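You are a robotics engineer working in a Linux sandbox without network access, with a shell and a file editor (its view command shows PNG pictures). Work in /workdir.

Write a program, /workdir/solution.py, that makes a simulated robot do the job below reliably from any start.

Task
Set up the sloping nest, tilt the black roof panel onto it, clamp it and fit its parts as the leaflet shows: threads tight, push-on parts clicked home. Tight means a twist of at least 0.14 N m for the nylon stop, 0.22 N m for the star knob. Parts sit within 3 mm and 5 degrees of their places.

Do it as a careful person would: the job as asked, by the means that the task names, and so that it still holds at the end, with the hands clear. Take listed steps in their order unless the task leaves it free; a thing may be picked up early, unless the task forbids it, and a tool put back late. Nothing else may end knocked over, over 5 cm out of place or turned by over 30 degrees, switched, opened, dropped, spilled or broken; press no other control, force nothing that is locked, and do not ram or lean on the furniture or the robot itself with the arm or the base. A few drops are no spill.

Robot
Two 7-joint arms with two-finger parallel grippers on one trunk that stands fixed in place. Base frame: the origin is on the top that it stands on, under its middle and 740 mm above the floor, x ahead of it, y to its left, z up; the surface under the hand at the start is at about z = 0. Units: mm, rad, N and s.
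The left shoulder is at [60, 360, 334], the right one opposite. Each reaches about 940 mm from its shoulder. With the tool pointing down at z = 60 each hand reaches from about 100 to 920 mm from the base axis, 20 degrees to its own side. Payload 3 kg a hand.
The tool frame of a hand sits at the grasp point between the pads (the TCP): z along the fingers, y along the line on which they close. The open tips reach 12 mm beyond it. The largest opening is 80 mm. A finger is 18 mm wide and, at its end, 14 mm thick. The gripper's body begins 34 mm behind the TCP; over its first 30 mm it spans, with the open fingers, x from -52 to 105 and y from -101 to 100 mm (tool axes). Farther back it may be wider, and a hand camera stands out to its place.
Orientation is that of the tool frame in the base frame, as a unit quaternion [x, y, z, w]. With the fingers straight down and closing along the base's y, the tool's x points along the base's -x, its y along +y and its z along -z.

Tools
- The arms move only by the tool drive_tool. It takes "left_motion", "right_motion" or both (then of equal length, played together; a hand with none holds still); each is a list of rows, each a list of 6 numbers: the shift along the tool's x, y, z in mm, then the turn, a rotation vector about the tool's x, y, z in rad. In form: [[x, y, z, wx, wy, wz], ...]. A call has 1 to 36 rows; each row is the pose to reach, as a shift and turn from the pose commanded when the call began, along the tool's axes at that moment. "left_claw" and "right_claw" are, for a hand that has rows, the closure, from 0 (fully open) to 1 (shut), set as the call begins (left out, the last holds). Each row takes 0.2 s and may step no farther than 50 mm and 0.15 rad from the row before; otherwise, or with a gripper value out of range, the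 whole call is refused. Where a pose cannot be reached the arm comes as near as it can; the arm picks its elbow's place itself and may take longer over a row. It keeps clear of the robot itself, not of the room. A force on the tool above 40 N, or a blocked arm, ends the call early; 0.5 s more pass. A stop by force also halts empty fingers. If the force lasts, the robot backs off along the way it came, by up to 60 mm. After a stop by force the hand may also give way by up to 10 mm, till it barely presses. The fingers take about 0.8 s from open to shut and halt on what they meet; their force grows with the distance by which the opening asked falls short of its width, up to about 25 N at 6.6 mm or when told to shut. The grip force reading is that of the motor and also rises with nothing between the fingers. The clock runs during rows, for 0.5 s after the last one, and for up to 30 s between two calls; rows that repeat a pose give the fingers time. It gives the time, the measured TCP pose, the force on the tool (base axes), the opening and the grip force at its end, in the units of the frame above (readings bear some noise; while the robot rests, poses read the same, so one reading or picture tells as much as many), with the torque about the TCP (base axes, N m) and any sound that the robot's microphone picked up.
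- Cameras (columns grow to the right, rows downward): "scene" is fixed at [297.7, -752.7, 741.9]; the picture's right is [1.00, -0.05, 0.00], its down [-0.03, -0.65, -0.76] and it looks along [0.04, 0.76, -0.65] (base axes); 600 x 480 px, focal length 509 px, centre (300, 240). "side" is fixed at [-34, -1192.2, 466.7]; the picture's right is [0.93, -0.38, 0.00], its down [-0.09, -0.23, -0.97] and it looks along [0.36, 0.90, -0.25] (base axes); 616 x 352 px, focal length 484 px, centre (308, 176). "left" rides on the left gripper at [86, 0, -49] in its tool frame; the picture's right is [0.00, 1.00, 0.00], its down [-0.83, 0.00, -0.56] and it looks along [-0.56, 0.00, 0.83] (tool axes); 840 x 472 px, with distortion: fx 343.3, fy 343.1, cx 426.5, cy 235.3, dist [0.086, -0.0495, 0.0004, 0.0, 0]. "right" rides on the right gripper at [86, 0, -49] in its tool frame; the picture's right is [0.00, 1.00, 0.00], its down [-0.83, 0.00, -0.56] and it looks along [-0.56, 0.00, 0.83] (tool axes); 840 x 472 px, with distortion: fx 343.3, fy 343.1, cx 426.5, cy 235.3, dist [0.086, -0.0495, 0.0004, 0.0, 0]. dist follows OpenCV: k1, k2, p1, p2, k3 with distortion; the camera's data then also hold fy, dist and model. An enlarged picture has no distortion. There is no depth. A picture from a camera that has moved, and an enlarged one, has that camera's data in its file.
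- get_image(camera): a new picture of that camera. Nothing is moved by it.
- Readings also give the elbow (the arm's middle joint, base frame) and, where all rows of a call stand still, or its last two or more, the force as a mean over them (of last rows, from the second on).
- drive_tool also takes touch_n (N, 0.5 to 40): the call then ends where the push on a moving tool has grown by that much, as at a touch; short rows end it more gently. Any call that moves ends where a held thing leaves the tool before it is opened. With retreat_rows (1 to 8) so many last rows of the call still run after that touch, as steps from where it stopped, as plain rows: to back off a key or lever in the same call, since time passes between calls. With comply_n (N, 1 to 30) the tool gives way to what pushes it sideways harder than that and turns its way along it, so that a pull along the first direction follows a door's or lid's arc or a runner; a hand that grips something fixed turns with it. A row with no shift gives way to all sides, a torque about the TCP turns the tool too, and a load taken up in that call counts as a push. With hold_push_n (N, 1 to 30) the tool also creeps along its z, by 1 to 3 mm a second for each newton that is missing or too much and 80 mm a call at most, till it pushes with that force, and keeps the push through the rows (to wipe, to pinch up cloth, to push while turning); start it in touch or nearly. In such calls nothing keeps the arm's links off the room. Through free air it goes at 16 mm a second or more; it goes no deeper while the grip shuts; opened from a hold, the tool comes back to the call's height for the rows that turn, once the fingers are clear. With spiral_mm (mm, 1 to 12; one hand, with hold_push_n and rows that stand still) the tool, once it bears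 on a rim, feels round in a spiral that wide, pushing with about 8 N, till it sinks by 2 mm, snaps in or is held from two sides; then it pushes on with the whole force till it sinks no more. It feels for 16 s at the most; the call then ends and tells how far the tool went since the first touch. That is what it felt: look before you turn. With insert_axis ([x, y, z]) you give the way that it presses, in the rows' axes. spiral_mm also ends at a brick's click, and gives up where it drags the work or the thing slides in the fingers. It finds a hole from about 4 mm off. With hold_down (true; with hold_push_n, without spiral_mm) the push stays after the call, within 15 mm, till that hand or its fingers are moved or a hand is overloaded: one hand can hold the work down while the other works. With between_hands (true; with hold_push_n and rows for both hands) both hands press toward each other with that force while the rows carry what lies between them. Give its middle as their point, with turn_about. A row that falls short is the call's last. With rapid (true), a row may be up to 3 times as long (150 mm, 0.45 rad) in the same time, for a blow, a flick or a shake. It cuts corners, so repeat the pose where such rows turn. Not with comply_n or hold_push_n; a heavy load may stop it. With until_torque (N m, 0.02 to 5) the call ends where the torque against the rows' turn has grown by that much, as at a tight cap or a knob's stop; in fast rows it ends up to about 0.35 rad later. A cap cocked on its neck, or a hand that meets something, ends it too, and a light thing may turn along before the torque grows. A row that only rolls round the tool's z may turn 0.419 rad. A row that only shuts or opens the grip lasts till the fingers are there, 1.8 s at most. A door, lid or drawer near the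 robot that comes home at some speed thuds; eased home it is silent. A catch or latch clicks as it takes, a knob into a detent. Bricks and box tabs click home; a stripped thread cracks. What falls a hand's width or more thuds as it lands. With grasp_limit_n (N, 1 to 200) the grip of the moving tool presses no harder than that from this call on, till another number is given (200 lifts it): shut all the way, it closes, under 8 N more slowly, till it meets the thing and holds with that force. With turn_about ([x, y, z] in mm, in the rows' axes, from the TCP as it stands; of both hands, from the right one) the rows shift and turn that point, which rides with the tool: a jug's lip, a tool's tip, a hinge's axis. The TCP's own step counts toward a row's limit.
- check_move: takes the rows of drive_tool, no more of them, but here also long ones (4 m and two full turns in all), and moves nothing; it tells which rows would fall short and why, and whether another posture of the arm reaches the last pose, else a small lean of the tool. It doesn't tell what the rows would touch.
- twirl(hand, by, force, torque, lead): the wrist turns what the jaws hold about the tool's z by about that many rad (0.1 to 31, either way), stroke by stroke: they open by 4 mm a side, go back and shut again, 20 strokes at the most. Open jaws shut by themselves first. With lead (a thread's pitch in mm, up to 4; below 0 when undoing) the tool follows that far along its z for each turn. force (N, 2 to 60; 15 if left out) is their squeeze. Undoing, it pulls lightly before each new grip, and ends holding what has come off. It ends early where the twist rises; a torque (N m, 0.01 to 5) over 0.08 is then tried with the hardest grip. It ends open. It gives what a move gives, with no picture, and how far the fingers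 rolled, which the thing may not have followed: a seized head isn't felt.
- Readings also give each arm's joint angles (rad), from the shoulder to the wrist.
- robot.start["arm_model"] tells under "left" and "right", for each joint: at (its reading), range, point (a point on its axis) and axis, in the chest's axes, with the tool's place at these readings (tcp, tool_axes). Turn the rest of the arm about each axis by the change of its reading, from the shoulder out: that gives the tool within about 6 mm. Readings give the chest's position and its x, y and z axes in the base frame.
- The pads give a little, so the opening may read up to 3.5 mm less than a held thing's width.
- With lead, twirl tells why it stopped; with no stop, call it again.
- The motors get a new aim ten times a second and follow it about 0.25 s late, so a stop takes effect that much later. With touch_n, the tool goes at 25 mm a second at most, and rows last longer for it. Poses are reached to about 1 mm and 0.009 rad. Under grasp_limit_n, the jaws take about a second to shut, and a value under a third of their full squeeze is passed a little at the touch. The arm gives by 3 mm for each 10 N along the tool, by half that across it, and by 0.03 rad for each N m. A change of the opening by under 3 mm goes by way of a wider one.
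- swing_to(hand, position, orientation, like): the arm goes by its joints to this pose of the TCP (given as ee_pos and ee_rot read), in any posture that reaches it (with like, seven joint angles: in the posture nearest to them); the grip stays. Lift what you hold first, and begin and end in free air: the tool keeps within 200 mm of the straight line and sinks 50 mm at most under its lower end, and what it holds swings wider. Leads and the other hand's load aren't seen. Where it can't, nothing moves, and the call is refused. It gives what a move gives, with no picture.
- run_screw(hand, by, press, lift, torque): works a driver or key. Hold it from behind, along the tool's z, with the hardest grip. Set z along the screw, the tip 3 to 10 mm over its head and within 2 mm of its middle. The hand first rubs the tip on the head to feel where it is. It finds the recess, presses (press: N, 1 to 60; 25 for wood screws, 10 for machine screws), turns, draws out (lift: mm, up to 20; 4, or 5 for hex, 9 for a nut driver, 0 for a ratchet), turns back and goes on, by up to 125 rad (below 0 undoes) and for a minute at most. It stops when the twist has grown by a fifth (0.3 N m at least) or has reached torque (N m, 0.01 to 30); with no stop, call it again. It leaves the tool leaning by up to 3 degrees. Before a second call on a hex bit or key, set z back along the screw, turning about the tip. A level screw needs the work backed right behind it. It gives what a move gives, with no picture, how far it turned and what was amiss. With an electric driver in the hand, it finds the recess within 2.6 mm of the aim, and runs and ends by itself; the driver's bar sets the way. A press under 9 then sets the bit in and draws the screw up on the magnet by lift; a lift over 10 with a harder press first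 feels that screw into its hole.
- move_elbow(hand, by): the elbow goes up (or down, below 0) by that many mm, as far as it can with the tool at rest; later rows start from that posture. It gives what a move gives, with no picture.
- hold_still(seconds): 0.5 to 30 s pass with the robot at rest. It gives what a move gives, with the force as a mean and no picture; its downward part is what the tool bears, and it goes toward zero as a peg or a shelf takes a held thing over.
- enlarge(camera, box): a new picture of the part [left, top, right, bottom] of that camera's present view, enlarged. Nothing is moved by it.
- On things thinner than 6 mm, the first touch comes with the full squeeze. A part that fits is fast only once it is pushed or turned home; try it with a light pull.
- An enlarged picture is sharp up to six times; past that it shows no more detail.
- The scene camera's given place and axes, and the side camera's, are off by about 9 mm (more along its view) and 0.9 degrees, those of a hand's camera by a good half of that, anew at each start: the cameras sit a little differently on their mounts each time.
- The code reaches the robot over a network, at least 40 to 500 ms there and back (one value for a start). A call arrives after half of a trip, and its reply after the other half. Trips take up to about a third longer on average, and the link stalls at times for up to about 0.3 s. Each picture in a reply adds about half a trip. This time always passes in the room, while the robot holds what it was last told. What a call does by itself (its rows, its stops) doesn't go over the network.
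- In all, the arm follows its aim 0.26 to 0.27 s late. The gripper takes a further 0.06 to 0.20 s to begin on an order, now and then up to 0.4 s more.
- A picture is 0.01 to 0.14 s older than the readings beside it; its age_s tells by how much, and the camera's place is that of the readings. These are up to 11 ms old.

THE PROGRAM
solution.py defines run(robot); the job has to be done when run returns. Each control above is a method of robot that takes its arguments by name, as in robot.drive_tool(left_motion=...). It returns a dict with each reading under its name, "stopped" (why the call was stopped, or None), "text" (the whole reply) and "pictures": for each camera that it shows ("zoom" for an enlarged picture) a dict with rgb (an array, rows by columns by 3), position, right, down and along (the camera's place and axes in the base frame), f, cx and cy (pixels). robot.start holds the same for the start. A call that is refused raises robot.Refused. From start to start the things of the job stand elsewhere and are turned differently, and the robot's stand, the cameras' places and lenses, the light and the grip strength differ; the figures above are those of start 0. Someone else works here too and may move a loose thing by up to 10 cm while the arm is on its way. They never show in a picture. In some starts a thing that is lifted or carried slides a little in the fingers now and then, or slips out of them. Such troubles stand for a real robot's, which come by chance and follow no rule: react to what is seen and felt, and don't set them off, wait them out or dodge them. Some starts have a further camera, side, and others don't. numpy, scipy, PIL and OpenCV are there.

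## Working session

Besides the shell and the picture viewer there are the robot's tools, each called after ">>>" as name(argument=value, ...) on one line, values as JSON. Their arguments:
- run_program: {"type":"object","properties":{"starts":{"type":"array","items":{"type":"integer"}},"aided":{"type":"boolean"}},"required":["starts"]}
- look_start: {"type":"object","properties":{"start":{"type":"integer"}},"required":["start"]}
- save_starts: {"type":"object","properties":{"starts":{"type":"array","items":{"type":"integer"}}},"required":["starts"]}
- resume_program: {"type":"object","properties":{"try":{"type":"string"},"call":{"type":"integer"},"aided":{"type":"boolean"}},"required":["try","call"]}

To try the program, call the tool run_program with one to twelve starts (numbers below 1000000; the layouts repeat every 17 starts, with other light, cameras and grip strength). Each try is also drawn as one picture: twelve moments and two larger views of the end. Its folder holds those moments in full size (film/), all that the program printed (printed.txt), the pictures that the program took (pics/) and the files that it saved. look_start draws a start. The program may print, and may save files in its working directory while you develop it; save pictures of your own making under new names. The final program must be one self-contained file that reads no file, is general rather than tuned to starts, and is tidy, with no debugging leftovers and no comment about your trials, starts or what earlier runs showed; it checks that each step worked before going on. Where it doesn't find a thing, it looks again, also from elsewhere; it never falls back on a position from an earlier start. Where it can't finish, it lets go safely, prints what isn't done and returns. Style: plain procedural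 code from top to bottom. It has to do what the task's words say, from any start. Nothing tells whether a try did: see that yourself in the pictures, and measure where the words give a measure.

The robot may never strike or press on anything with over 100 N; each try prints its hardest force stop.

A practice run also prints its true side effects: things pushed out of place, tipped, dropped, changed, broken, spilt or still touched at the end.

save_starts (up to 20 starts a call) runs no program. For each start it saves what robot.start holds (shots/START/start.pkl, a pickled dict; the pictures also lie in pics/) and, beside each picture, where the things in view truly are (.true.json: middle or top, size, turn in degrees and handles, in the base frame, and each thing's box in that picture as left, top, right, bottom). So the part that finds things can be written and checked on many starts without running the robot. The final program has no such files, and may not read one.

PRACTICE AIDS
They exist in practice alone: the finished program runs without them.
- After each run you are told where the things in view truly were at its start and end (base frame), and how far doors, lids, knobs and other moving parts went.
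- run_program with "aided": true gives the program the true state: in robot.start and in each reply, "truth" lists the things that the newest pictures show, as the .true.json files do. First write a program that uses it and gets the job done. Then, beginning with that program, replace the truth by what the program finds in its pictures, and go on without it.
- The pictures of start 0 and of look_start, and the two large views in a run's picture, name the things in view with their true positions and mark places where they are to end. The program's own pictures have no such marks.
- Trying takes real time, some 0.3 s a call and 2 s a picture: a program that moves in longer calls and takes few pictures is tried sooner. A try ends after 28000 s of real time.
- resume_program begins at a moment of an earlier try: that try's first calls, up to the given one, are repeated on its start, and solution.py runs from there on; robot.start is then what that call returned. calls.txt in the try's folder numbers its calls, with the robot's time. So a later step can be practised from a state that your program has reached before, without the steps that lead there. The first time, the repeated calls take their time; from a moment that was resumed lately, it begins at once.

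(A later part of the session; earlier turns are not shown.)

```bash
cd /workdir && ls && wc -l src/*.py && cat mk.sh && cat src/1_head.py src/3_motion.py
```

```text
__pycache__
dev
mk.sh
mkr.sh
pics
runs
shots
solution.py
src
src_017
src_021
start0
v
   64 src/1_head.py
  177 src/2_shapes.py
  342 src/3_motion.py
  277 src/4_vision.py
  205 src/5_parts.py
  306 src/6_grasps.py
  310 src/7_handling.py
   83 src/8_panel.py
   59 src/9_run.py
   53 src/debug.py
    1 src/t_all.py
   45 src/t_stress.py
    8 src/t_survey.py
   20 src/t_x.py
 1950 total
#!/bin/bash
# usage: mk.sh test_file   (dev build)   |  mk.sh final
cd /workdir/src
if [ "$1" = final ]; then cat [0-9]_*.py > ../solution.py; else cat [0-9]_*.py $1 debug.py > ../solution.py; fi
python -m py_compile ../solution.py && python -m pyflakes ../solution.py 2>/dev/null | head
"""Builds the sunroof module in the order of its leaflet.

Everything is located by fitting its known shape to the edges in the hand cameras' pictures.
Poses are 4 x 4 matrices in the base frame; lengths are in mm and angles in degrees unless noted.
"""
from itertools import product

import cv2
import numpy as np
from numpy.linalg import inv, norm
from scipy.optimize import least_squares
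from scipy.spatial.transform import Rotation

HANDS = ("left", "right")
job = {}  # the robot, its newest readings and what is known about the bench


# ---------------------------------------------------------------- poses

def unit(v):
    return v / np.maximum(norm(v, axis=-1, keepdims=True), 1e-9)


def frame(axes, origin):
    pose = np.eye(4)
    pose[:3, :3], pose[:3, 3] = axes, origin
    return pose


def shift(x, y, z):
    return frame(np.eye(3), (x, y, z))


def turn(axis, degrees):
    return frame(Rotation.from_euler(axis, degrees, degrees=True).as_matrix(), 0)


def from_row(row):
    """The pose for a shift and a rotation vector (rad)."""
    return frame(Rotation.from_rotvec(row[3:]).as_matrix(), row[:3])


def to_row(pose):
    return np.r_[pose[:3, 3], Rotation.from_matrix(pose[:3, :3]).as_rotvec()]


def moved(pose, points):
    return np.asarray(points, float) @ pose[:3, :3].T + pose[:3, 3]


def apart(a, b):
    """Distance and angle between two poses."""
    row = to_row(inv(a) @ b)
    return norm(row[:3]), np.degrees(norm(row[3:]))


def lean(a, b):
    """Angle between the z axes of two poses."""
    return np.degrees(np.arccos(np.clip(a[:3, 2] @ b[:3, 2], -1, 1)))


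DOWN = turn("y", 180)


# ---------------------------------------------------------------- the arms

def ask(name, **arguments):
    """Runs one of the robot's controls and counts the snaps and pops of push-on parts that were heard meanwhile."""
    reply = getattr(job["robot"], name)(**arguments)
    for line, sound in product(reply["text"].splitlines(), job["heard"]):
        job["heard"][sound] += line.count(sound) if line.startswith("heard") else 0
    return reply


def command(name, **arguments):
    """Runs a control that moves the robot, and keeps its readings."""
    job["readings"] = ask(name, **arguments)
    return job["readings"]


def tool(hand):
    readings = job["readings"]
    return frame(Rotation.from_quat(readings[hand + "_ee_rot"]).as_matrix(), readings[hand + "_ee_pos"])


def joints(hand):
    return np.array(job["readings"][hand + "_joint angles"])


def opening(hand):
    return job["readings"][hand + "_width"]


def other(hand):
    return HANDS[hand == "left"]


def read_arm(start, hand):
    model, chest = start["arm_model"][hand], np.array(start["chest position"])
    axes = Rotation.from_matrix(np.transpose(model["tool_axes"])).as_matrix()
    return dict(at=np.array(model["at"]), low=np.array(model["range"])[:, 0], high=np.array(model["range"])[:, 1],
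                point=chest + model["point"], axis=unit(np.array(model["axis"])),
                tool=frame(axes, chest + model["tcp"]))


def forward(hand, postures):
    """Tool poses, and a point and the axis of every joint, for rows of joint angles."""
    arm = job["arm"][hand]
    postures = np.atleast_2d(postures)
    chain = np.tile(np.eye(4), (len(postures), 1, 1))
    link, points, axes = chain.copy(), [], []
    for point, axis, angles in zip(arm["point"], arm["axis"], (postures - arm["at"]).T):
        points.append(chain[:, :3, :3] @ point + chain[:, :3, 3])
        axes.append(chain[:, :3, :3] @ axis)
        link[:, :3, :3] = Rotation.from_rotvec(np.outer(angles, axis)).as_matrix()
        link[:, :3, 3] = point - link[:, :3, :3] @ point
        chain = chain @ link
    return chain @ arm["tool"], np.stack(points, 1), np.stack(axes, 1)


def solve(hand, goals, seeds):
    """Joint angles for tool poses, and how far (rad) each posture is from a limit; -1 if out of reach."""
    low, high = job["arm"][hand]["low"], job["arm"][hand]["high"]
    goals, seeds, postures = np.array(goals), np.array(seeds, float), np.array(seeds, float)
    for pull in [0.15] * 30 + [0] * 10:
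        poses, points, axes = forward(hand, postures)
        twist = Rotation.from_matrix(goals[:, :3, :3] @ poses[:, :3, :3].transpose(0, 2, 1)).as_rotvec()
        error = np.c_[(goals - poses)[:, :3, 3] / 300, twist]
        effect = np.concatenate([np.cross(axes, poses[:, None, :3, 3] - points) / 300, axes], 2)
        jacobian = effect.transpose(0, 2, 1)
        off_middle = (2 * postures - low - high) / (high - low)
        wish = -pull * (off_middle ** 5 * (1, 1, 1, 1, 1, 1, 0) + (postures - seeds) * (0, 0, 1, 0, 0, 0, 0))[..., None]
        change = effect @ inv(jacobian @ effect + 0.002 * np.eye(6)) @ (error[..., None] - jacobian @ wish) + wish
        postures += change[..., 0] / np.maximum(1, np.abs(change).max(1) / 0.4)
        postures[:, :6] = np.clip(postures[:, :6], low[:6], high[:6])
        postures[:, 6] -= 2 * np.pi * np.round((postures[:, 6] - (low[6] + high[6]) / 2) / (2 * np.pi))
    slack = np.minimum(postures - low, high - postures)
    slack[:, 3] = np.minimum(slack[:, 3], postures[:, 3] - 0.55)  # the elbow is straight before its limit
    return postures, np.where(norm(error, axis=1) < 0.004, slack.min(1), -1)


def postures_for(hand, goals, manner=(0, 0)):
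    """Postures for tool poses and their slack; manner gives the twist (rad) of the upper arm and of the forearm."""
    arm, goals = job["arm"][hand], np.array(goals)
    towards = goals[:, :3, 3] - arm["point"][0]
    flipped = abs(manner[1]) > 2
    seeds = np.tile([0, 0.5 * flipped, manner[0], 2.1 + 0.6 * flipped, manner[1], 1.2 - 1.2 * flipped, 0], (len(goals), 1))
    seeds[:, 0] = np.arctan2(towards[:, 1], towards[:, 0]) * arm["axis"][0, 2] - manner[0]
    return solve(hand, goals, seeds)


def parked(hand, wrists):
    """Resting postures with the forearm out to the side and the shoulder's narrow face to the other wrist."""
    arm = job["arm"][hand]
    towards = np.atleast_2d(wrists)[:, :2] - arm["point"][0, :2]
    facing = np.clip(np.arctan2(towards[:, 1], towards[:, 0]) * arm["axis"][0, 2], -1.1, 1.1)
    facing[norm(towards, axis=1) > 300] = 0.5
    return [0.15, -0.5, -1.4, 1.9, 0, 1.0, -0.8] + np.outer(facing, (1, 0, -1, 0, 0, 0, 0))


# ---------------------------------------------------------------- keeping clear

def wrist_of(poses):
    return poses[..., :3, 3] - 215 * poses[..., :3, 2]


def arm_balls(hand, postures):
    """Balls that cover an arm's moving links: centres and radii. The first six are the shoulder and upper arm."""
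    poses, points, axes = forward(hand, postures)
    shoulder, elbow, wrist = points[:, 1], points[:, 3], points[:, 5]
    balls = [(shoulder + s * axes[:, 1], 58) for s in (-75, 0, 75)]
    balls += [(shoulder + t * (points[:, 2] - shoulder), 60) for t in (0.3, 0.55, 0.8)]
    balls += [(elbow + s * axes[:, 3], 60) for s in (-50, 50)]
    balls += [(wrist - along * unit(wrist - elbow), 62) for along in (300, 230, 160)]
    balls += [(wrist - along * unit(wrist - elbow) + s * axes[:, 5], 48) for along, s in ((80, 70), (0, 80), (0, 0))]
    balls += [(wrist_of(poses) + ahead * poses[:, :3, 2], 46) for ahead in (0, 35, 70)]
    return np.stack([centre for centre, _ in balls], 1), np.array([radius for _, radius in balls])


def finger_boxes(width):
    sections = ((9, 0, 14, -6, 12), (10, 8, 20, -15, -6), (11, 9, 26, -34, -15))
    return [(-x, x, *sorted((s * (width / 2 + y0), s * (width / 2 + y1))), z0, z1)
            for x, y0, y1, z0, z1 in sections for s in (-1, 1)]


def surroundings(ignored=None):
    """What a hand has to keep off: a cloud of points, and the large bodies with their poses."""
    footprint = job["nest"] @ inv(NEST_RISE)
    slabs = [(BENCH, footprint), (WALL, footprint), (LEAFLET, footprint), (NEST["solids"][0], job["nest"])]
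    clouds = [moved(job["nest"], NEST["cloud"]), moved(footprint, NEST_FOOT["cloud"]),
              moved(footprint, LEAFLET["point"]), POST["cloud"]]
    if job["panel"] is not None:
        slabs.append((PANEL["solids"][0], job["panel"]))
        clouds.append(moved(job["panel"], PANEL["cloud"]))
    clouds += [moved(part["pose"], KINDS[part["kind"]]["shape"]["cloud"])
               for part in job["loose"] + job["fitted"] if part is not ignored]
    return np.concatenate(clouds), [(slab, inv(pose)) for slab, pose in slabs]


def box_gaps(boxes, points):
    """Distances from boxes, given as x, y and z ranges, to points; below 0 inside them."""
    boxes = np.array(boxes, float)[:, None]
    beyond = np.maximum(boxes[..., 0::2] - points, points - boxes[..., 1::2])
    return norm(np.maximum(beyond, 0), axis=2) + np.minimum(beyond.max(2), 0)


def gaps_around(boxes, pose, around):
    """The gaps from some boxes, given in the axes of a pose, to the surroundings."""
    (cloud, slabs), boxes = around, np.array(boxes, float)
    corners = moved(pose, boxes[:, [(x, y, z) for x in (0, 1) for y in (2, 3) for z in (4, 5)]].reshape(-1, 3))
    points = moved(inv(pose), cloud)
    gaps = box_gaps(boxes, points[(np.abs(points - (25, 0, -55)) < (110, 125, 125)).all(1)]).min(1, initial=99)
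    for slab, into_slab in slabs:
        gaps = np.minimum(gaps, outside(slab, moved(into_slab, corners)).reshape(-1, 8).min(1))
    return gaps


def hand_gap(pose, width, around, tips=1.0):
    """The least gap from a hand to the surroundings; gaps at the fingertips count tips times."""
    boxes = finger_boxes(width) + HAND_BODY
    gaps = gaps_around(boxes, pose, around)
    to_trunk = box_gaps(boxes, moved(inv(pose), KEPT_FREE[:, :3])) - KEPT_FREE[:, 3]
    return min(tips * gaps[:2].min(), gaps[2:].min(), to_trunk.min())


def arm_gaps(hand, postures, others, around):
    """For each posture, the least gap from the arm to the robot and the large bodies, and from its hand to the arms."""
    centres, radii = arm_balls(hand, postures)
    links = np.broadcast_to(arm_balls(other(hand), others)[0], centres.shape)
    rest = np.concatenate([links, np.tile(KEPT_FREE[:, :3], (len(centres), 1, 1))], 1)
    rest_radii = np.r_[radii + SELF_MARGIN, KEPT_FREE[:, 3]]
    gaps = (norm(centres[:, 6:, None] - rest[:, None], axis=3) - radii[6:, None] - rest_radii).min((1, 2))
    for slab, into_slab in around[1]:
        above = outside(slab, moved(into_slab, centres[:, 6:].reshape(-1, 3)))
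        gaps = np.minimum(gaps, (above.reshape(len(centres), -1) - radii[6:]).min(1))
    for i, pose in enumerate(forward(hand, postures)[0]):
        arms = moved(inv(pose), np.concatenate([centres[i, :6], links[i]]))
        to_arms = box_gaps(finger_boxes(60) + HAND_BODY, arms) - np.r_[radii[:6], radii] - SELF_MARGIN
        gaps[i] = min(gaps[i], to_arms.min())
    return gaps


def clearance(hand, postures, around, load=None):
    """For each posture of an arm, the least gap to anything; a load is a box and its pose in the tool's frame."""
    poses = forward(hand, postures)[0]
    gaps = [arm_gaps(hand, postures, joints(other(hand)), around),
            [hand_gap(pose, opening(hand), around) for pose in poses]]
    if load is not None:
        gaps.append([gaps_around([load[0]], pose @ load[1], around)[0] for pose in poses])
    return np.min(gaps, 0)


def raised(hand, posture):
    """A posture with the tool higher up and at a comfortable distance from the shoulder."""
    pose, shoulder = forward(hand, posture)[0][0], job["arm"][hand]["point"][0]
    out = (pose[:3, 3] - shoulder) * (1, 1, 0)
    goal = shift(*unit(out)[:2] * (np.clip(norm(out), 350, 680) - norm(out)), max(0, 300 - pose[2, 3])) @ pose
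    return np.r_[solve(hand, [goal], [posture])[0][0, :6], posture[6]]


def plan_route(hand, goal, load):
    """Postures that lead an arm to a goal clear of everything, or None; it grows a tree of routes from either end."""
    arm, ends, around = job["arm"][hand], np.array([joints(hand), goal]), surroundings()
    tight = np.minimum(clearance(hand, ends, around, load), 40)
    above = np.array([raised(hand, end) for end in ends])

    def clear(a, b):
        """Near a cramped end less room will do, and the more so the longer the search has lasted."""
        passed = np.linspace(a, b, int(np.abs(a - b).max() / 0.04) + 3)
        away = np.abs(passed[:, None] - ends)[..., :6].max(2)
        wanted = np.minimum(22, (tight - 0.3 * np.abs(tight) - 1 + away * 9000 / (150 + attempt)).min(1))
        return all((clearance(hand, passed[some], around, load) >= wanted[some]).all()
                   for some in (slice(1, None, 5), slice(None)))

    def nearest(routes, posture):
        return min(routes, key=lambda route: norm((route[-1] - posture) * (1, 1, 1, 1, 0.6, 0.6, 0.4)))

    trees = [[[ends[0]]], [[ends[1]]]]
    for attempt in range(600):
        side = attempt % 2
        aim = above[side] if attempt else ends[0]
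        if attempt > 2:
            aim = job["dice"].dirichlet([0.4] * 4) @ np.r_[ends, above]
            aim += job["dice"].normal(size=7) * job["dice"].uniform(0.1, 0.9)
        route = nearest(trees[side], aim)
        step = np.clip(aim, arm["low"] + 0.06, arm["high"] - 0.06) - route[-1]
        route = route + [route[-1] + step / max(1, np.abs(step).max() / (0.4 if attempt > 2 else 2))]
        if clear(*route[-2:]):
            trees[side].append(route)
            onward = nearest(trees[1 - side], route[-1])
            if clear(route[-1], onward[-1]):
                stops, path = [ends[0]], (onward + route[::-1] if side else route + onward[::-1])[1:]
                while path:
                    far = next(i for i in reversed(range(len(path))) if i == 0 or clear(stops[-1], path[i]))
                    stops, path = stops + [path[far]], path[far + 1:]
                return stops[1:]
    return None


# ---------------------------------------------------------------- moving

def rows_through(hand, path):
    return {hand + "_motion": [to_row(inv(tool(hand)) @ pose).tolist() for pose in path]}


def line_to(hand, goal, pace, grasp=np.eye(4)):
    """Tool poses, about pace mm apart, that take the tool or the thing in its grasp straight to a goal."""
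    start = tool(hand) @ inv(grasp)
    row = to_row(inv(start) @ goal)
    count = int(np.clip(np.ceil(max(norm(row[:3]), 330 * norm(row[3:])) / pace), 1, 36))
    return [start @ from_row(row * (i + 1) / count) @ grasp for i in range(count)]


def drive(hand, goal, pace=30, grasp=np.eye(4), **options):
    """Drives the tool or the thing in its grasp straight to a pose; tells whether nothing stopped it."""
    return not command("drive_tool", **rows_through(hand, line_to(hand, goal, pace, grasp)), **options)["stopped"]


def can_reach(hand, goal):
    return "fall short" not in ask("check_move", **rows_through(hand, line_to(hand, goal, 15)))["text"]


def reach(hand, goal, within=0.9, pace=20, **options):
    """Drives to a pose and trims off what error is left; tells whether the tool got there."""
    for _ in range(4):
        distance, angle = apart(tool(hand), goal)
        if (distance < within and angle < max(0.6, within / 2)) or not drive(hand, goal, pace, **options):
            break
    return apart(tool(hand), goal)[0] < within + 1.5


def stay(hand, rows=1, **options):
    return command("drive_tool", **{hand + "_motion": [[0.0] * 6] * rows}, **options)


def set_fingers(hand, width):
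    """Opens or shuts the fingers; a jolt halts them, so the order is then given again."""
    job["shut"][hand] = width == 0
    for _ in range(3):
        if not stay(hand, **{hand + "_claw": float(np.clip(1 - width / 80, 0, 1))})["stopped"]:
            break


def lower(hand):
    """Lowers a hand until what it holds rests on something."""
    drive(hand, shift(0, 0, -tool(hand)[2, 3]) @ tool(hand), 5, touch_n=4)


def swing_once(hand, posture):
    """Moves an arm a short way to a posture, by rows if it cannot swing; tells whether it got there."""
    goal = forward(hand, posture)[0][0]
    try:
        command("swing_to", hand=hand, position=goal[:3, 3].tolist(), like=posture.tolist(),
                orientation=Rotation.from_matrix(goal[:3, :3]).as_quat().tolist())
    except job["robot"].Refused:
        count = int(np.abs(posture - joints(hand)).sum() / 0.055) + 2
        path = forward(hand, np.linspace(joints(hand), posture, count))[0]
        for first in range(1, count, 36):
            if (apart(tool(hand), path[first - 1])[0] > 8
                    or command("drive_tool", **rows_through(hand, path[first:first + 36]))["stopped"]):
                break
    distance, angle = apart(tool(hand), goal)
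    return distance < 10 and angle < 3


def swing(hand, posture):
    """Moves an arm evenly in all joints to a posture, in legs that hardly bulge or sag; tells whether it got there."""
    start = joints(hand)
    passed = forward(hand, np.linspace(start, posture, 9))[0][:, :3, 3]
    bulge = norm(passed - np.linspace(passed[0], passed[-1], 9), axis=1).max()
    sag = passed[[0, -1], 2].min() - passed[:, 2].min()
    legs = 1 + int(max(np.abs(posture - start)[:6].max() / 1.3, np.sqrt(bulge / 130), np.sqrt(sag / 25)))
    return all(swing_once(hand, stop) for stop in np.linspace(start, posture, legs + 1)[1:])


def holding(hand):
    """Whether a hand holds something; a grip that has gone slack is shut again first."""
    if job["shut"].get(hand) and job["readings"][hand + "_grip_force"] < 8:
        set_fingers(hand, 0)
    return opening(hand) > 6 and job["readings"][hand + "_grip_force"] >= 8


def travel(hand, posture, load=None):
    """Takes an arm to a posture, clear of everything; tells whether it got there, and with its load."""
    for _ in range(3):
        route = plan_route(hand, posture, load)
        if route and all(swing(hand, stop) and (load is None or holding(hand)) for stop in route):
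            return True
        if load is not None and not holding(hand):
            break
        drive(hand, shift(0, 0, 30) @ tool(hand) @ shift(0, 0, -20), 8, touch_n=10)
    return False


def make_room(hand, pose):
    """Parks the other arm where it is least in the way of this hand at a pose."""
    posture = parked(other(hand), wrist_of(pose))[0]
    if np.abs(joints(other(hand)) - posture).max() > 0.2 and not travel(other(hand), posture):
        raise RuntimeError(f"the {other(hand)} arm could not be moved aside")


def effort(hand, point):
    """How far a point is from a hand and from its shoulder, for choosing between the hands."""
    return 0.3 * norm(tool(hand)[:3, 3] - point) + max(450, norm((job["arm"][hand]["point"][0] - point)[:2]))
```

```bash
cd /workdir && cat src/7_handling.py
```

```text
# ---------------------------------------------------------------- taking and carrying a part

def forget(part):
    job["loose"] = [known for known in job["loose"] if known is not part]


def bore_seen(pose, picture):
    """Whether a picture shows a dark bore in a part's underside: 1 or -1, and 0 if that side faces away."""
    if unit(moved(inv(pose), picture["eye"][:3, 3]))[2] > -0.3:
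        return 0
    middle, rim = (np.median(sample(picture, picture["tone"], moved(pose, circle(r, 0)["corners"]))) for r in (2, 5.6))
    return 1 if rim - middle > 15 else -1


def confirm(part, picture):
    """A loose part's pose as a near picture shows it, perhaps end for end; None if it is no longer there."""
    kind, screens = part["kind"], screens_at(middle_of(part), part)
    form = KINDS[kind]["shape"]
    if in_sight(picture, moved(part["pose"], form["cloud"]), screens).mean() < 0.3:
        return part["pose"]
    pivot = frame(ground(middle_of(part))[:3, :3], middle_of(part))
    spin = 0 if KINDS[kind]["alike"] is ROUND and abs(lean(part["pose"], pivot) - 90) > 80 else 15
    freedom = (3, 3, 0.02, 0.02, 0.02, spin / 2 + 0.01)
    poses = [pivot @ turn("z", angle) @ inv(pivot) @ part["pose"] for angle in range(-spin, spin + 1, 3)]
    guesses = likely_poses(form, poses, grid(pivot[:3, 0], 8, pivot[:3, 1], 8, 0.8), picture, 0.8, 2, screens)
    pose, match = fit_part(kind, guesses + [part["pose"]], [picture], freedom, pivot, screens)
    reverse, reverse_match = fit_part(kind, [pose @ shift(0, 0, 2 * form["middle"][2]) @ DOWN], [picture], freedom,
                                      pivot, screens)
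    log('   confirm', kind, round(match, 2), round(reverse_match, 2))
    if max(match, reverse_match) < 0.45:
        return None
    if kind in ("rest pad", "nylon stop", "rail buffer"):  # their ends differ by little but the bore
        match += 0.4 * (bore_seen(pose, picture) - bore_seen(reverse, picture))
    return reverse if reverse_match > match + 0.08 else pose


def pick(plan):
    """Takes a loose part as planned and lifts it; tells whether it is in the hand."""
    part, hand, aim = plan["part"], plan["hand"], plan["grasp"] @ plan["skew"]
    planned = part["pose"]
    make_room(hand, planned @ aim)
    set_fingers(hand, plan["width"])
    if not travel(hand, plan["posture"]) or not can_reach(hand, planned @ aim):
        job["failed"].append((hand, planned @ aim))
        return False
    pose = confirm(part, photograph(hand))
    if pose is not None:
        part["pose"], goal = pose, pose @ aim
        if lean(planned, pose) > 90:
            return False
        reach(hand, hover(goal), 2)
        if (drive(hand, goal + 0.45 * (hover(goal) - goal), 5, touch_n=6) and drive(hand, goal, 5, touch_n=6)
                and reach(hand, goal, touch_n=6)):
            set_fingers(hand, 0)
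        drive(hand, hover(goal), 10)
    forget(part)
    if not holding(hand):
        job["failed"].append((hand, planned @ aim))
        job["lost_at"] = middle_of(part)
    return holding(hand)


def in_hand(hand, kind, grasp):
    """The grasp on a held part, corrected by what the hand's camera shows."""
    form, now = KINDS[kind]["shape"], tool(hand)
    expected = now @ inv(grasp)
    picture = photograph(hand, np.concatenate([moved(expected, form["cloud"]) + slid * now[:3, 2] for slid in (0, 25)]))
    poses = [now @ turn("y", tilt) @ inv(grasp) for tilt in range(-48, 49, 4)]
    guesses = likely_poses(form, poses, grid(now[:3, 0], 24, now[:3, 2], 24, 1) + 14 * now[:3, 2], picture, 0.7, 4)
    pose, match = fit_part(kind, guesses + [expected], [picture], (2, 0.5, 2, 0.5, 4, 0.5), now, [])
    if match < 0.45:
        return grasp
    square = shift(*moved(pose - expected, form["middle"])) @ expected
    square, square_match = fit_part(kind, [square], [picture], (2, 0.5, 2, 0.05, 0.05, 0.05), now, [])
    if apart(pose, expected)[1] < (9 if square_match > match - 0.17 else 4):
        pose = square
    sight = unit(moved(pose, form["middle"]) - picture["eye"][:3, 3])  # a small shift along it is mostly error
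    return inv(shift(*-0.7 * sight * np.clip(moved(pose - expected, form["middle"]) @ sight, -2.5, 2.5)) @ pose) @ now


def carry(hand, kind, grasp, place):
    """Brings a held part over its place; gives the place turned as the part will go in, or None."""
    places = [place @ turn("z", step) for step in KINDS[kind]["alike"]]
    for _ in range(3):
        postures, costs = placing(hand, kind, places, [grasp] * len(places))
        i = np.argmin(costs)
        if costs[i] >= BARRED:
            break
        make_room(hand, places[i] @ grasp)
        if travel(hand, postures[i], load_of(kind, grasp)) and can_reach(hand, places[i] @ grasp):
            return places[i]
        if not holding(hand):
            break
        job["failed"].append((hand, places[i] @ grasp))
    return None


def set_down(hand, kind, grasp, place):
    """Stands a held part on a free spot of the bench, from where it can be taken better; tells whether it did."""
    for _ in range(4):
        grasp = in_hand(hand, kind, grasp)
        plan = plan_rest(hand, kind, grasp, place)
        if plan is None:
            break
        part, goal, posture = plan
        make_room(hand, goal)
        arrived = travel(hand, posture, load_of(kind, grasp))
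        if arrived and drive(hand, shift(0, 0, 25) @ goal, 5, touch_n=4):
            drive(hand, shift(0, 0, -6) @ goal, 2.5, touch_n=3)
        if not holding(hand):
            return False
        if arrived:
            set_fingers(hand, opening(hand) + 2 * SPARE)
            drive(hand, hover(tool(hand)), 12)
            job["loose"].append(part)
            return True
        job["failed"].append((hand, goal))
    raise RuntimeError(f"no spot was found to set the {kind} down")


# ---------------------------------------------------------------- fitting a part

def height_over(place, pose):
    return (inv(place) @ pose)[2, 3]


def insert(hand, kind, grasp, place):
    """Lowers a held part into its place and pushes it home; tells whether it went in."""
    spec, held = KINDS[kind], inv(grasp)
    axis, deep = (-held[:3, 2]).tolist(), spec["entry"] - 3.5 if "torque" in spec else 2.5
    snaps = job["heard"]["snap"]
    if not reach(hand, place @ shift(0, 0, spec["entry"] + 4) @ grasp, 0.8, 5, touch_n=6):
        return False
    drive(hand, place @ shift(0, 0, -2) @ grasp, 2, touch_n=4)
    log('   h touch', _show(inv(place) @ tool(hand) @ held))
    for push in (dict(hold_push_n=10), dict(hold_push_n=12), dict(hold_push_n=18, spiral_mm=4), dict(hold_push_n=24)):
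        if not holding(hand) or height_over(place, tool(hand) @ held) < -8:
            break
        if "spiral_mm" not in push or height_over(place, tool(hand) @ held) > deep:
            if "held from two sides" in stay(hand, 10, insert_axis=axis, **push)["text"]:
                deep += 3
            log('   h push', _show(inv(place) @ tool(hand) @ held))
        if job["heard"]["snap"] > snaps if "snaps" in spec else height_over(place, tool(hand) @ held) < deep:
            return norm((inv(place) @ tool(hand) @ held)[:2, 3]) < 6
    return False


def as_held(hand, place):
    """A round part's place, turned so that the fingers close along its x."""
    return place @ turn("z", yaw_of(inv(place) @ tool(hand)))


def tighten(hand, kind, place):
    """Screws down the part under the open fingers until it twice withstands its torque; tells whether it did."""
    spec, place, roll, turns, jolts, withstood = KINDS[kind], as_held(hand, place), 0, 0, 0, 0
    stroke = plan_strokes(hand, kind, place @ shift(0, 0, 3))
    first, last = stroke or (0, 720)
    while withstood < 2 and turns < 12 and jolts < 12:
        height = max(1, spec["entry"] - 4 - PITCH * turns) + 2 * (jolts % 3)
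        *passed, goal = [place @ shift(0, 0, height) @ turn("z", -angle) @ grasp_on(kind)
                         for angle in np.linspace(roll, first, abs(roll - first) // 90 + 2)[1:]]
        if not (all(drive(hand, pose, 45) for pose in passed) and reach(hand, goal, 1.2, 45)):
            break
        text = command("twirl", hand=hand, by=0.5 if withstood else float(np.radians(last - first)), force=20,
                       torque=spec["torque"], lead=PITCH)["text"]
        log('   h twirl', _show(inv(place) @ tool(hand) @ inv(grasp_on(kind))))
        if "hold nothing" in text:
            break
        if "passed its limit" in text or holding(hand):
            set_fingers(hand, width_of(kind, grasp_on(kind)) + SPARE)
            jolts += 1
        else:
            turns += (last - first) / 360
        place, roll = (place, last) if stroke else (as_held(hand, place), 0)
        withstood = withstood + 1 if "rose to the torque" in text else 0
    return withstood == 2


def retighten(hand, kind, place):
    """Brings an open hand to a threaded part that sits on its stud, and tightens it; tells whether it did."""
    grasp, places = grasp_on(kind), [place @ shift(0, 0, 25) @ turn("z", step) for step in ROUND]
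    postures, costs = placing(hand, kind, places, [grasp] * len(places))
    over = places[np.argmin(costs)] @ shift(0, 0, 25) @ grasp
    make_room(hand, over)
    set_fingers(hand, width_of(kind, grasp) + SPARE)
    if costs.min() >= BARRED or not travel(hand, postures[np.argmin(costs)]):
        return False
    tight = reach(hand, over) and drive(hand, over @ shift(0, 0, 43), 5, touch_n=6) and tighten(hand, kind, place)
    withdraw(hand, kind, place)
    return tight


def withdraw(hand, kind, place):
    """Draws the hand straight back from a place, and then up."""
    start = inv(place) @ tool(hand)
    drive(hand, place @ shift(0, 0, 30) @ start, 5)
    drive(hand, hover_over(kind, place) @ shift(0, 0, 10) @ start, 12)


def height_seen(part, pictures):
    """How far over its place some pictures show a part: 0 if it sits there, None if it is not there at all."""
    kind, place, screens = part["kind"], part["pose"], screens_at(middle_of(part), part)
    matches = {}
    for height in (0, 4, 7, 10, 13):
        guesses = [place @ shift(0, 0, height) @ turn("z", spin)
                   for spin in (range(0, 60, 10) if kind == "star knob" else (0,))]
        match = fit_part(kind, guesses, pictures, (1, 1, 0.05, 0.2, 0.2, 3), place, screens)[1]
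        matches[height] = match - 0.15 * (height > 0)
    height = max(matches, key=matches.get)
    log('   seen', kind, height, '>', round(matches[height], 2), job["heard"])
    return height if matches[height] > 0.38 else None


def fasten(hand, kind, grasp, place):
    """Fastens the part that a hand holds over its place and lets go; tells whether it felt as it should."""
    if kind == "rail slider":  # it goes in clear of the buffer and runs down the rail to it
        place = shift(*6 * job["panel"][:3, 0]) @ place
    for _ in range(3):
        seen = in_hand(hand, kind, grasp)
        log('   in hand', _show(grasp @ inv(seen)))
        if np.greater(apart(seen, grasp), (9, 15)).any():
            break
        if insert(hand, kind, seen, place):
            set_fingers(hand, width_of(kind, grasp) + SPARE)
            fast = "torque" not in KINDS[kind] or tighten(hand, kind, place)
            withdraw(hand, kind, place)
            return fast
        job["failed"].append((hand, place @ grasp))
        withdraw(hand, kind, place)
        if not holding(hand):
            break
    return False


def press(part):
    """Presses on the top of a fitted part with shut fingers."""
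    spec = KINDS[part["kind"]]
    top = part["pose"] @ shift(0, spec["grip"][0] / 2, spec["shape"]["point"][:, 2].max())
    for tilt, hand in product((0, 15, -15), sorted(HANDS, key=lambda hand: effort(hand, top[:3, 3]))):
        goals = [top @ turn("yz", (180 + tilt, yaw)) @ shift(0, 0, -12) for yaw in ROUND]
        postures, costs = taking(hand, part, goals, 0)
        goal, posture = goals[np.argmin(costs)], postures[np.argmin(costs)]
        if costs.min() > 8:
            continue
        make_room(hand, goal)
        set_fingers(hand, 0)
        if travel(hand, posture) and can_reach(hand, goal):
            reach(hand, shift(*8 * top[:3, 2]) @ goal, pace=5, touch_n=6)
            drive(hand, shift(*-4 * top[:3, 2]) @ goal, 2, touch_n=4)
            if unclicked() > 0:
                stay(hand, 8, hold_push_n=14, insert_axis=(-top[:3, 2] @ goal[:3, :3]).tolist())
            drive(hand, hover(goal), 6)
            break


def unclicked():
    """How many of the fitted push-on parts were heard to pop out, and not to snap in again."""
    return sum("snaps" in KINDS[part["kind"]] for part in job["fitted"]) - job["heard"]["snap"] + job["heard"]["pop"]


def press_home(point):
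    """While a push-on part is out of its click, presses on those that lie open, the nearest to a point first."""
    covered = job["panel"][2, 3] > 2 * BEARER_HEIGHT
    parts = [part for part in job["fitted"] if "snaps" in KINDS[part["kind"]] and (part["kind"] != "rest pad") == covered]
    for part in sorted(parts, key=lambda part: norm(middle_of(part) - point)):
        if unclicked() > 0:
            press(part)


def fit(kind, place):
    """Finds a part, brings it to its place, fastens it and sees that it sits there."""
    for _ in range(14):
        if job["lost_at"] is not None or not any(part["kind"] == kind for part in job["loose"]):
            survey()
        parts = [part for part in job["loose"] if part["kind"] == kind]
        plan = parts and plan_pick(parts, place)
        if not plan:
            raise RuntimeError(f"a {kind} " + ("lies where no hand can take it" if parts else "was not found"))
        if not pick(plan):
            print('pick failed', kind)
            continue
        hand, grasp = plan["hand"], plan["grasp"]
        turned = carry(hand, kind, grasp, place) if plan["direct"] else None
        fast = turned is not None and fasten(hand, kind, grasp, turned)
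        if plan["direct"] and not fast: print('not fastened', kind, turned is not None, holding(hand))
        if holding(hand):
            if set_down(hand, kind, grasp, place):
                continue
        elif turned is not None:
            part = dict(kind=kind, pose=turned)
            height = height_seen(part, [photograph(hand, moved(turned, KINDS[kind]["shape"]["cloud"]))])
            if height != 0:
                print('second look', kind)
                height = height_seen(part, nest_views())
            if height is not None and not fast and "torque" in KINDS[kind]:
                if not (retighten(other(hand), kind, turned) or retighten(hand, kind, turned)):
                    raise RuntimeError(f"a {kind} could not be tightened")
                fast, height = True, height_seen(part, nest_views())
            if fast and height == 0:
                job["fitted"].append(part)
                press_home(middle_of(part))
                return
            if height is not None:
                job["loose"].append(dict(kind=kind, pose=turned @ shift(0, 0, height)))
                continue
        print('lost', kind)
        job["lost_at"] = tool(hand)[:3, 3]
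    raise RuntimeError(f"a {kind} could not be fitted")
```

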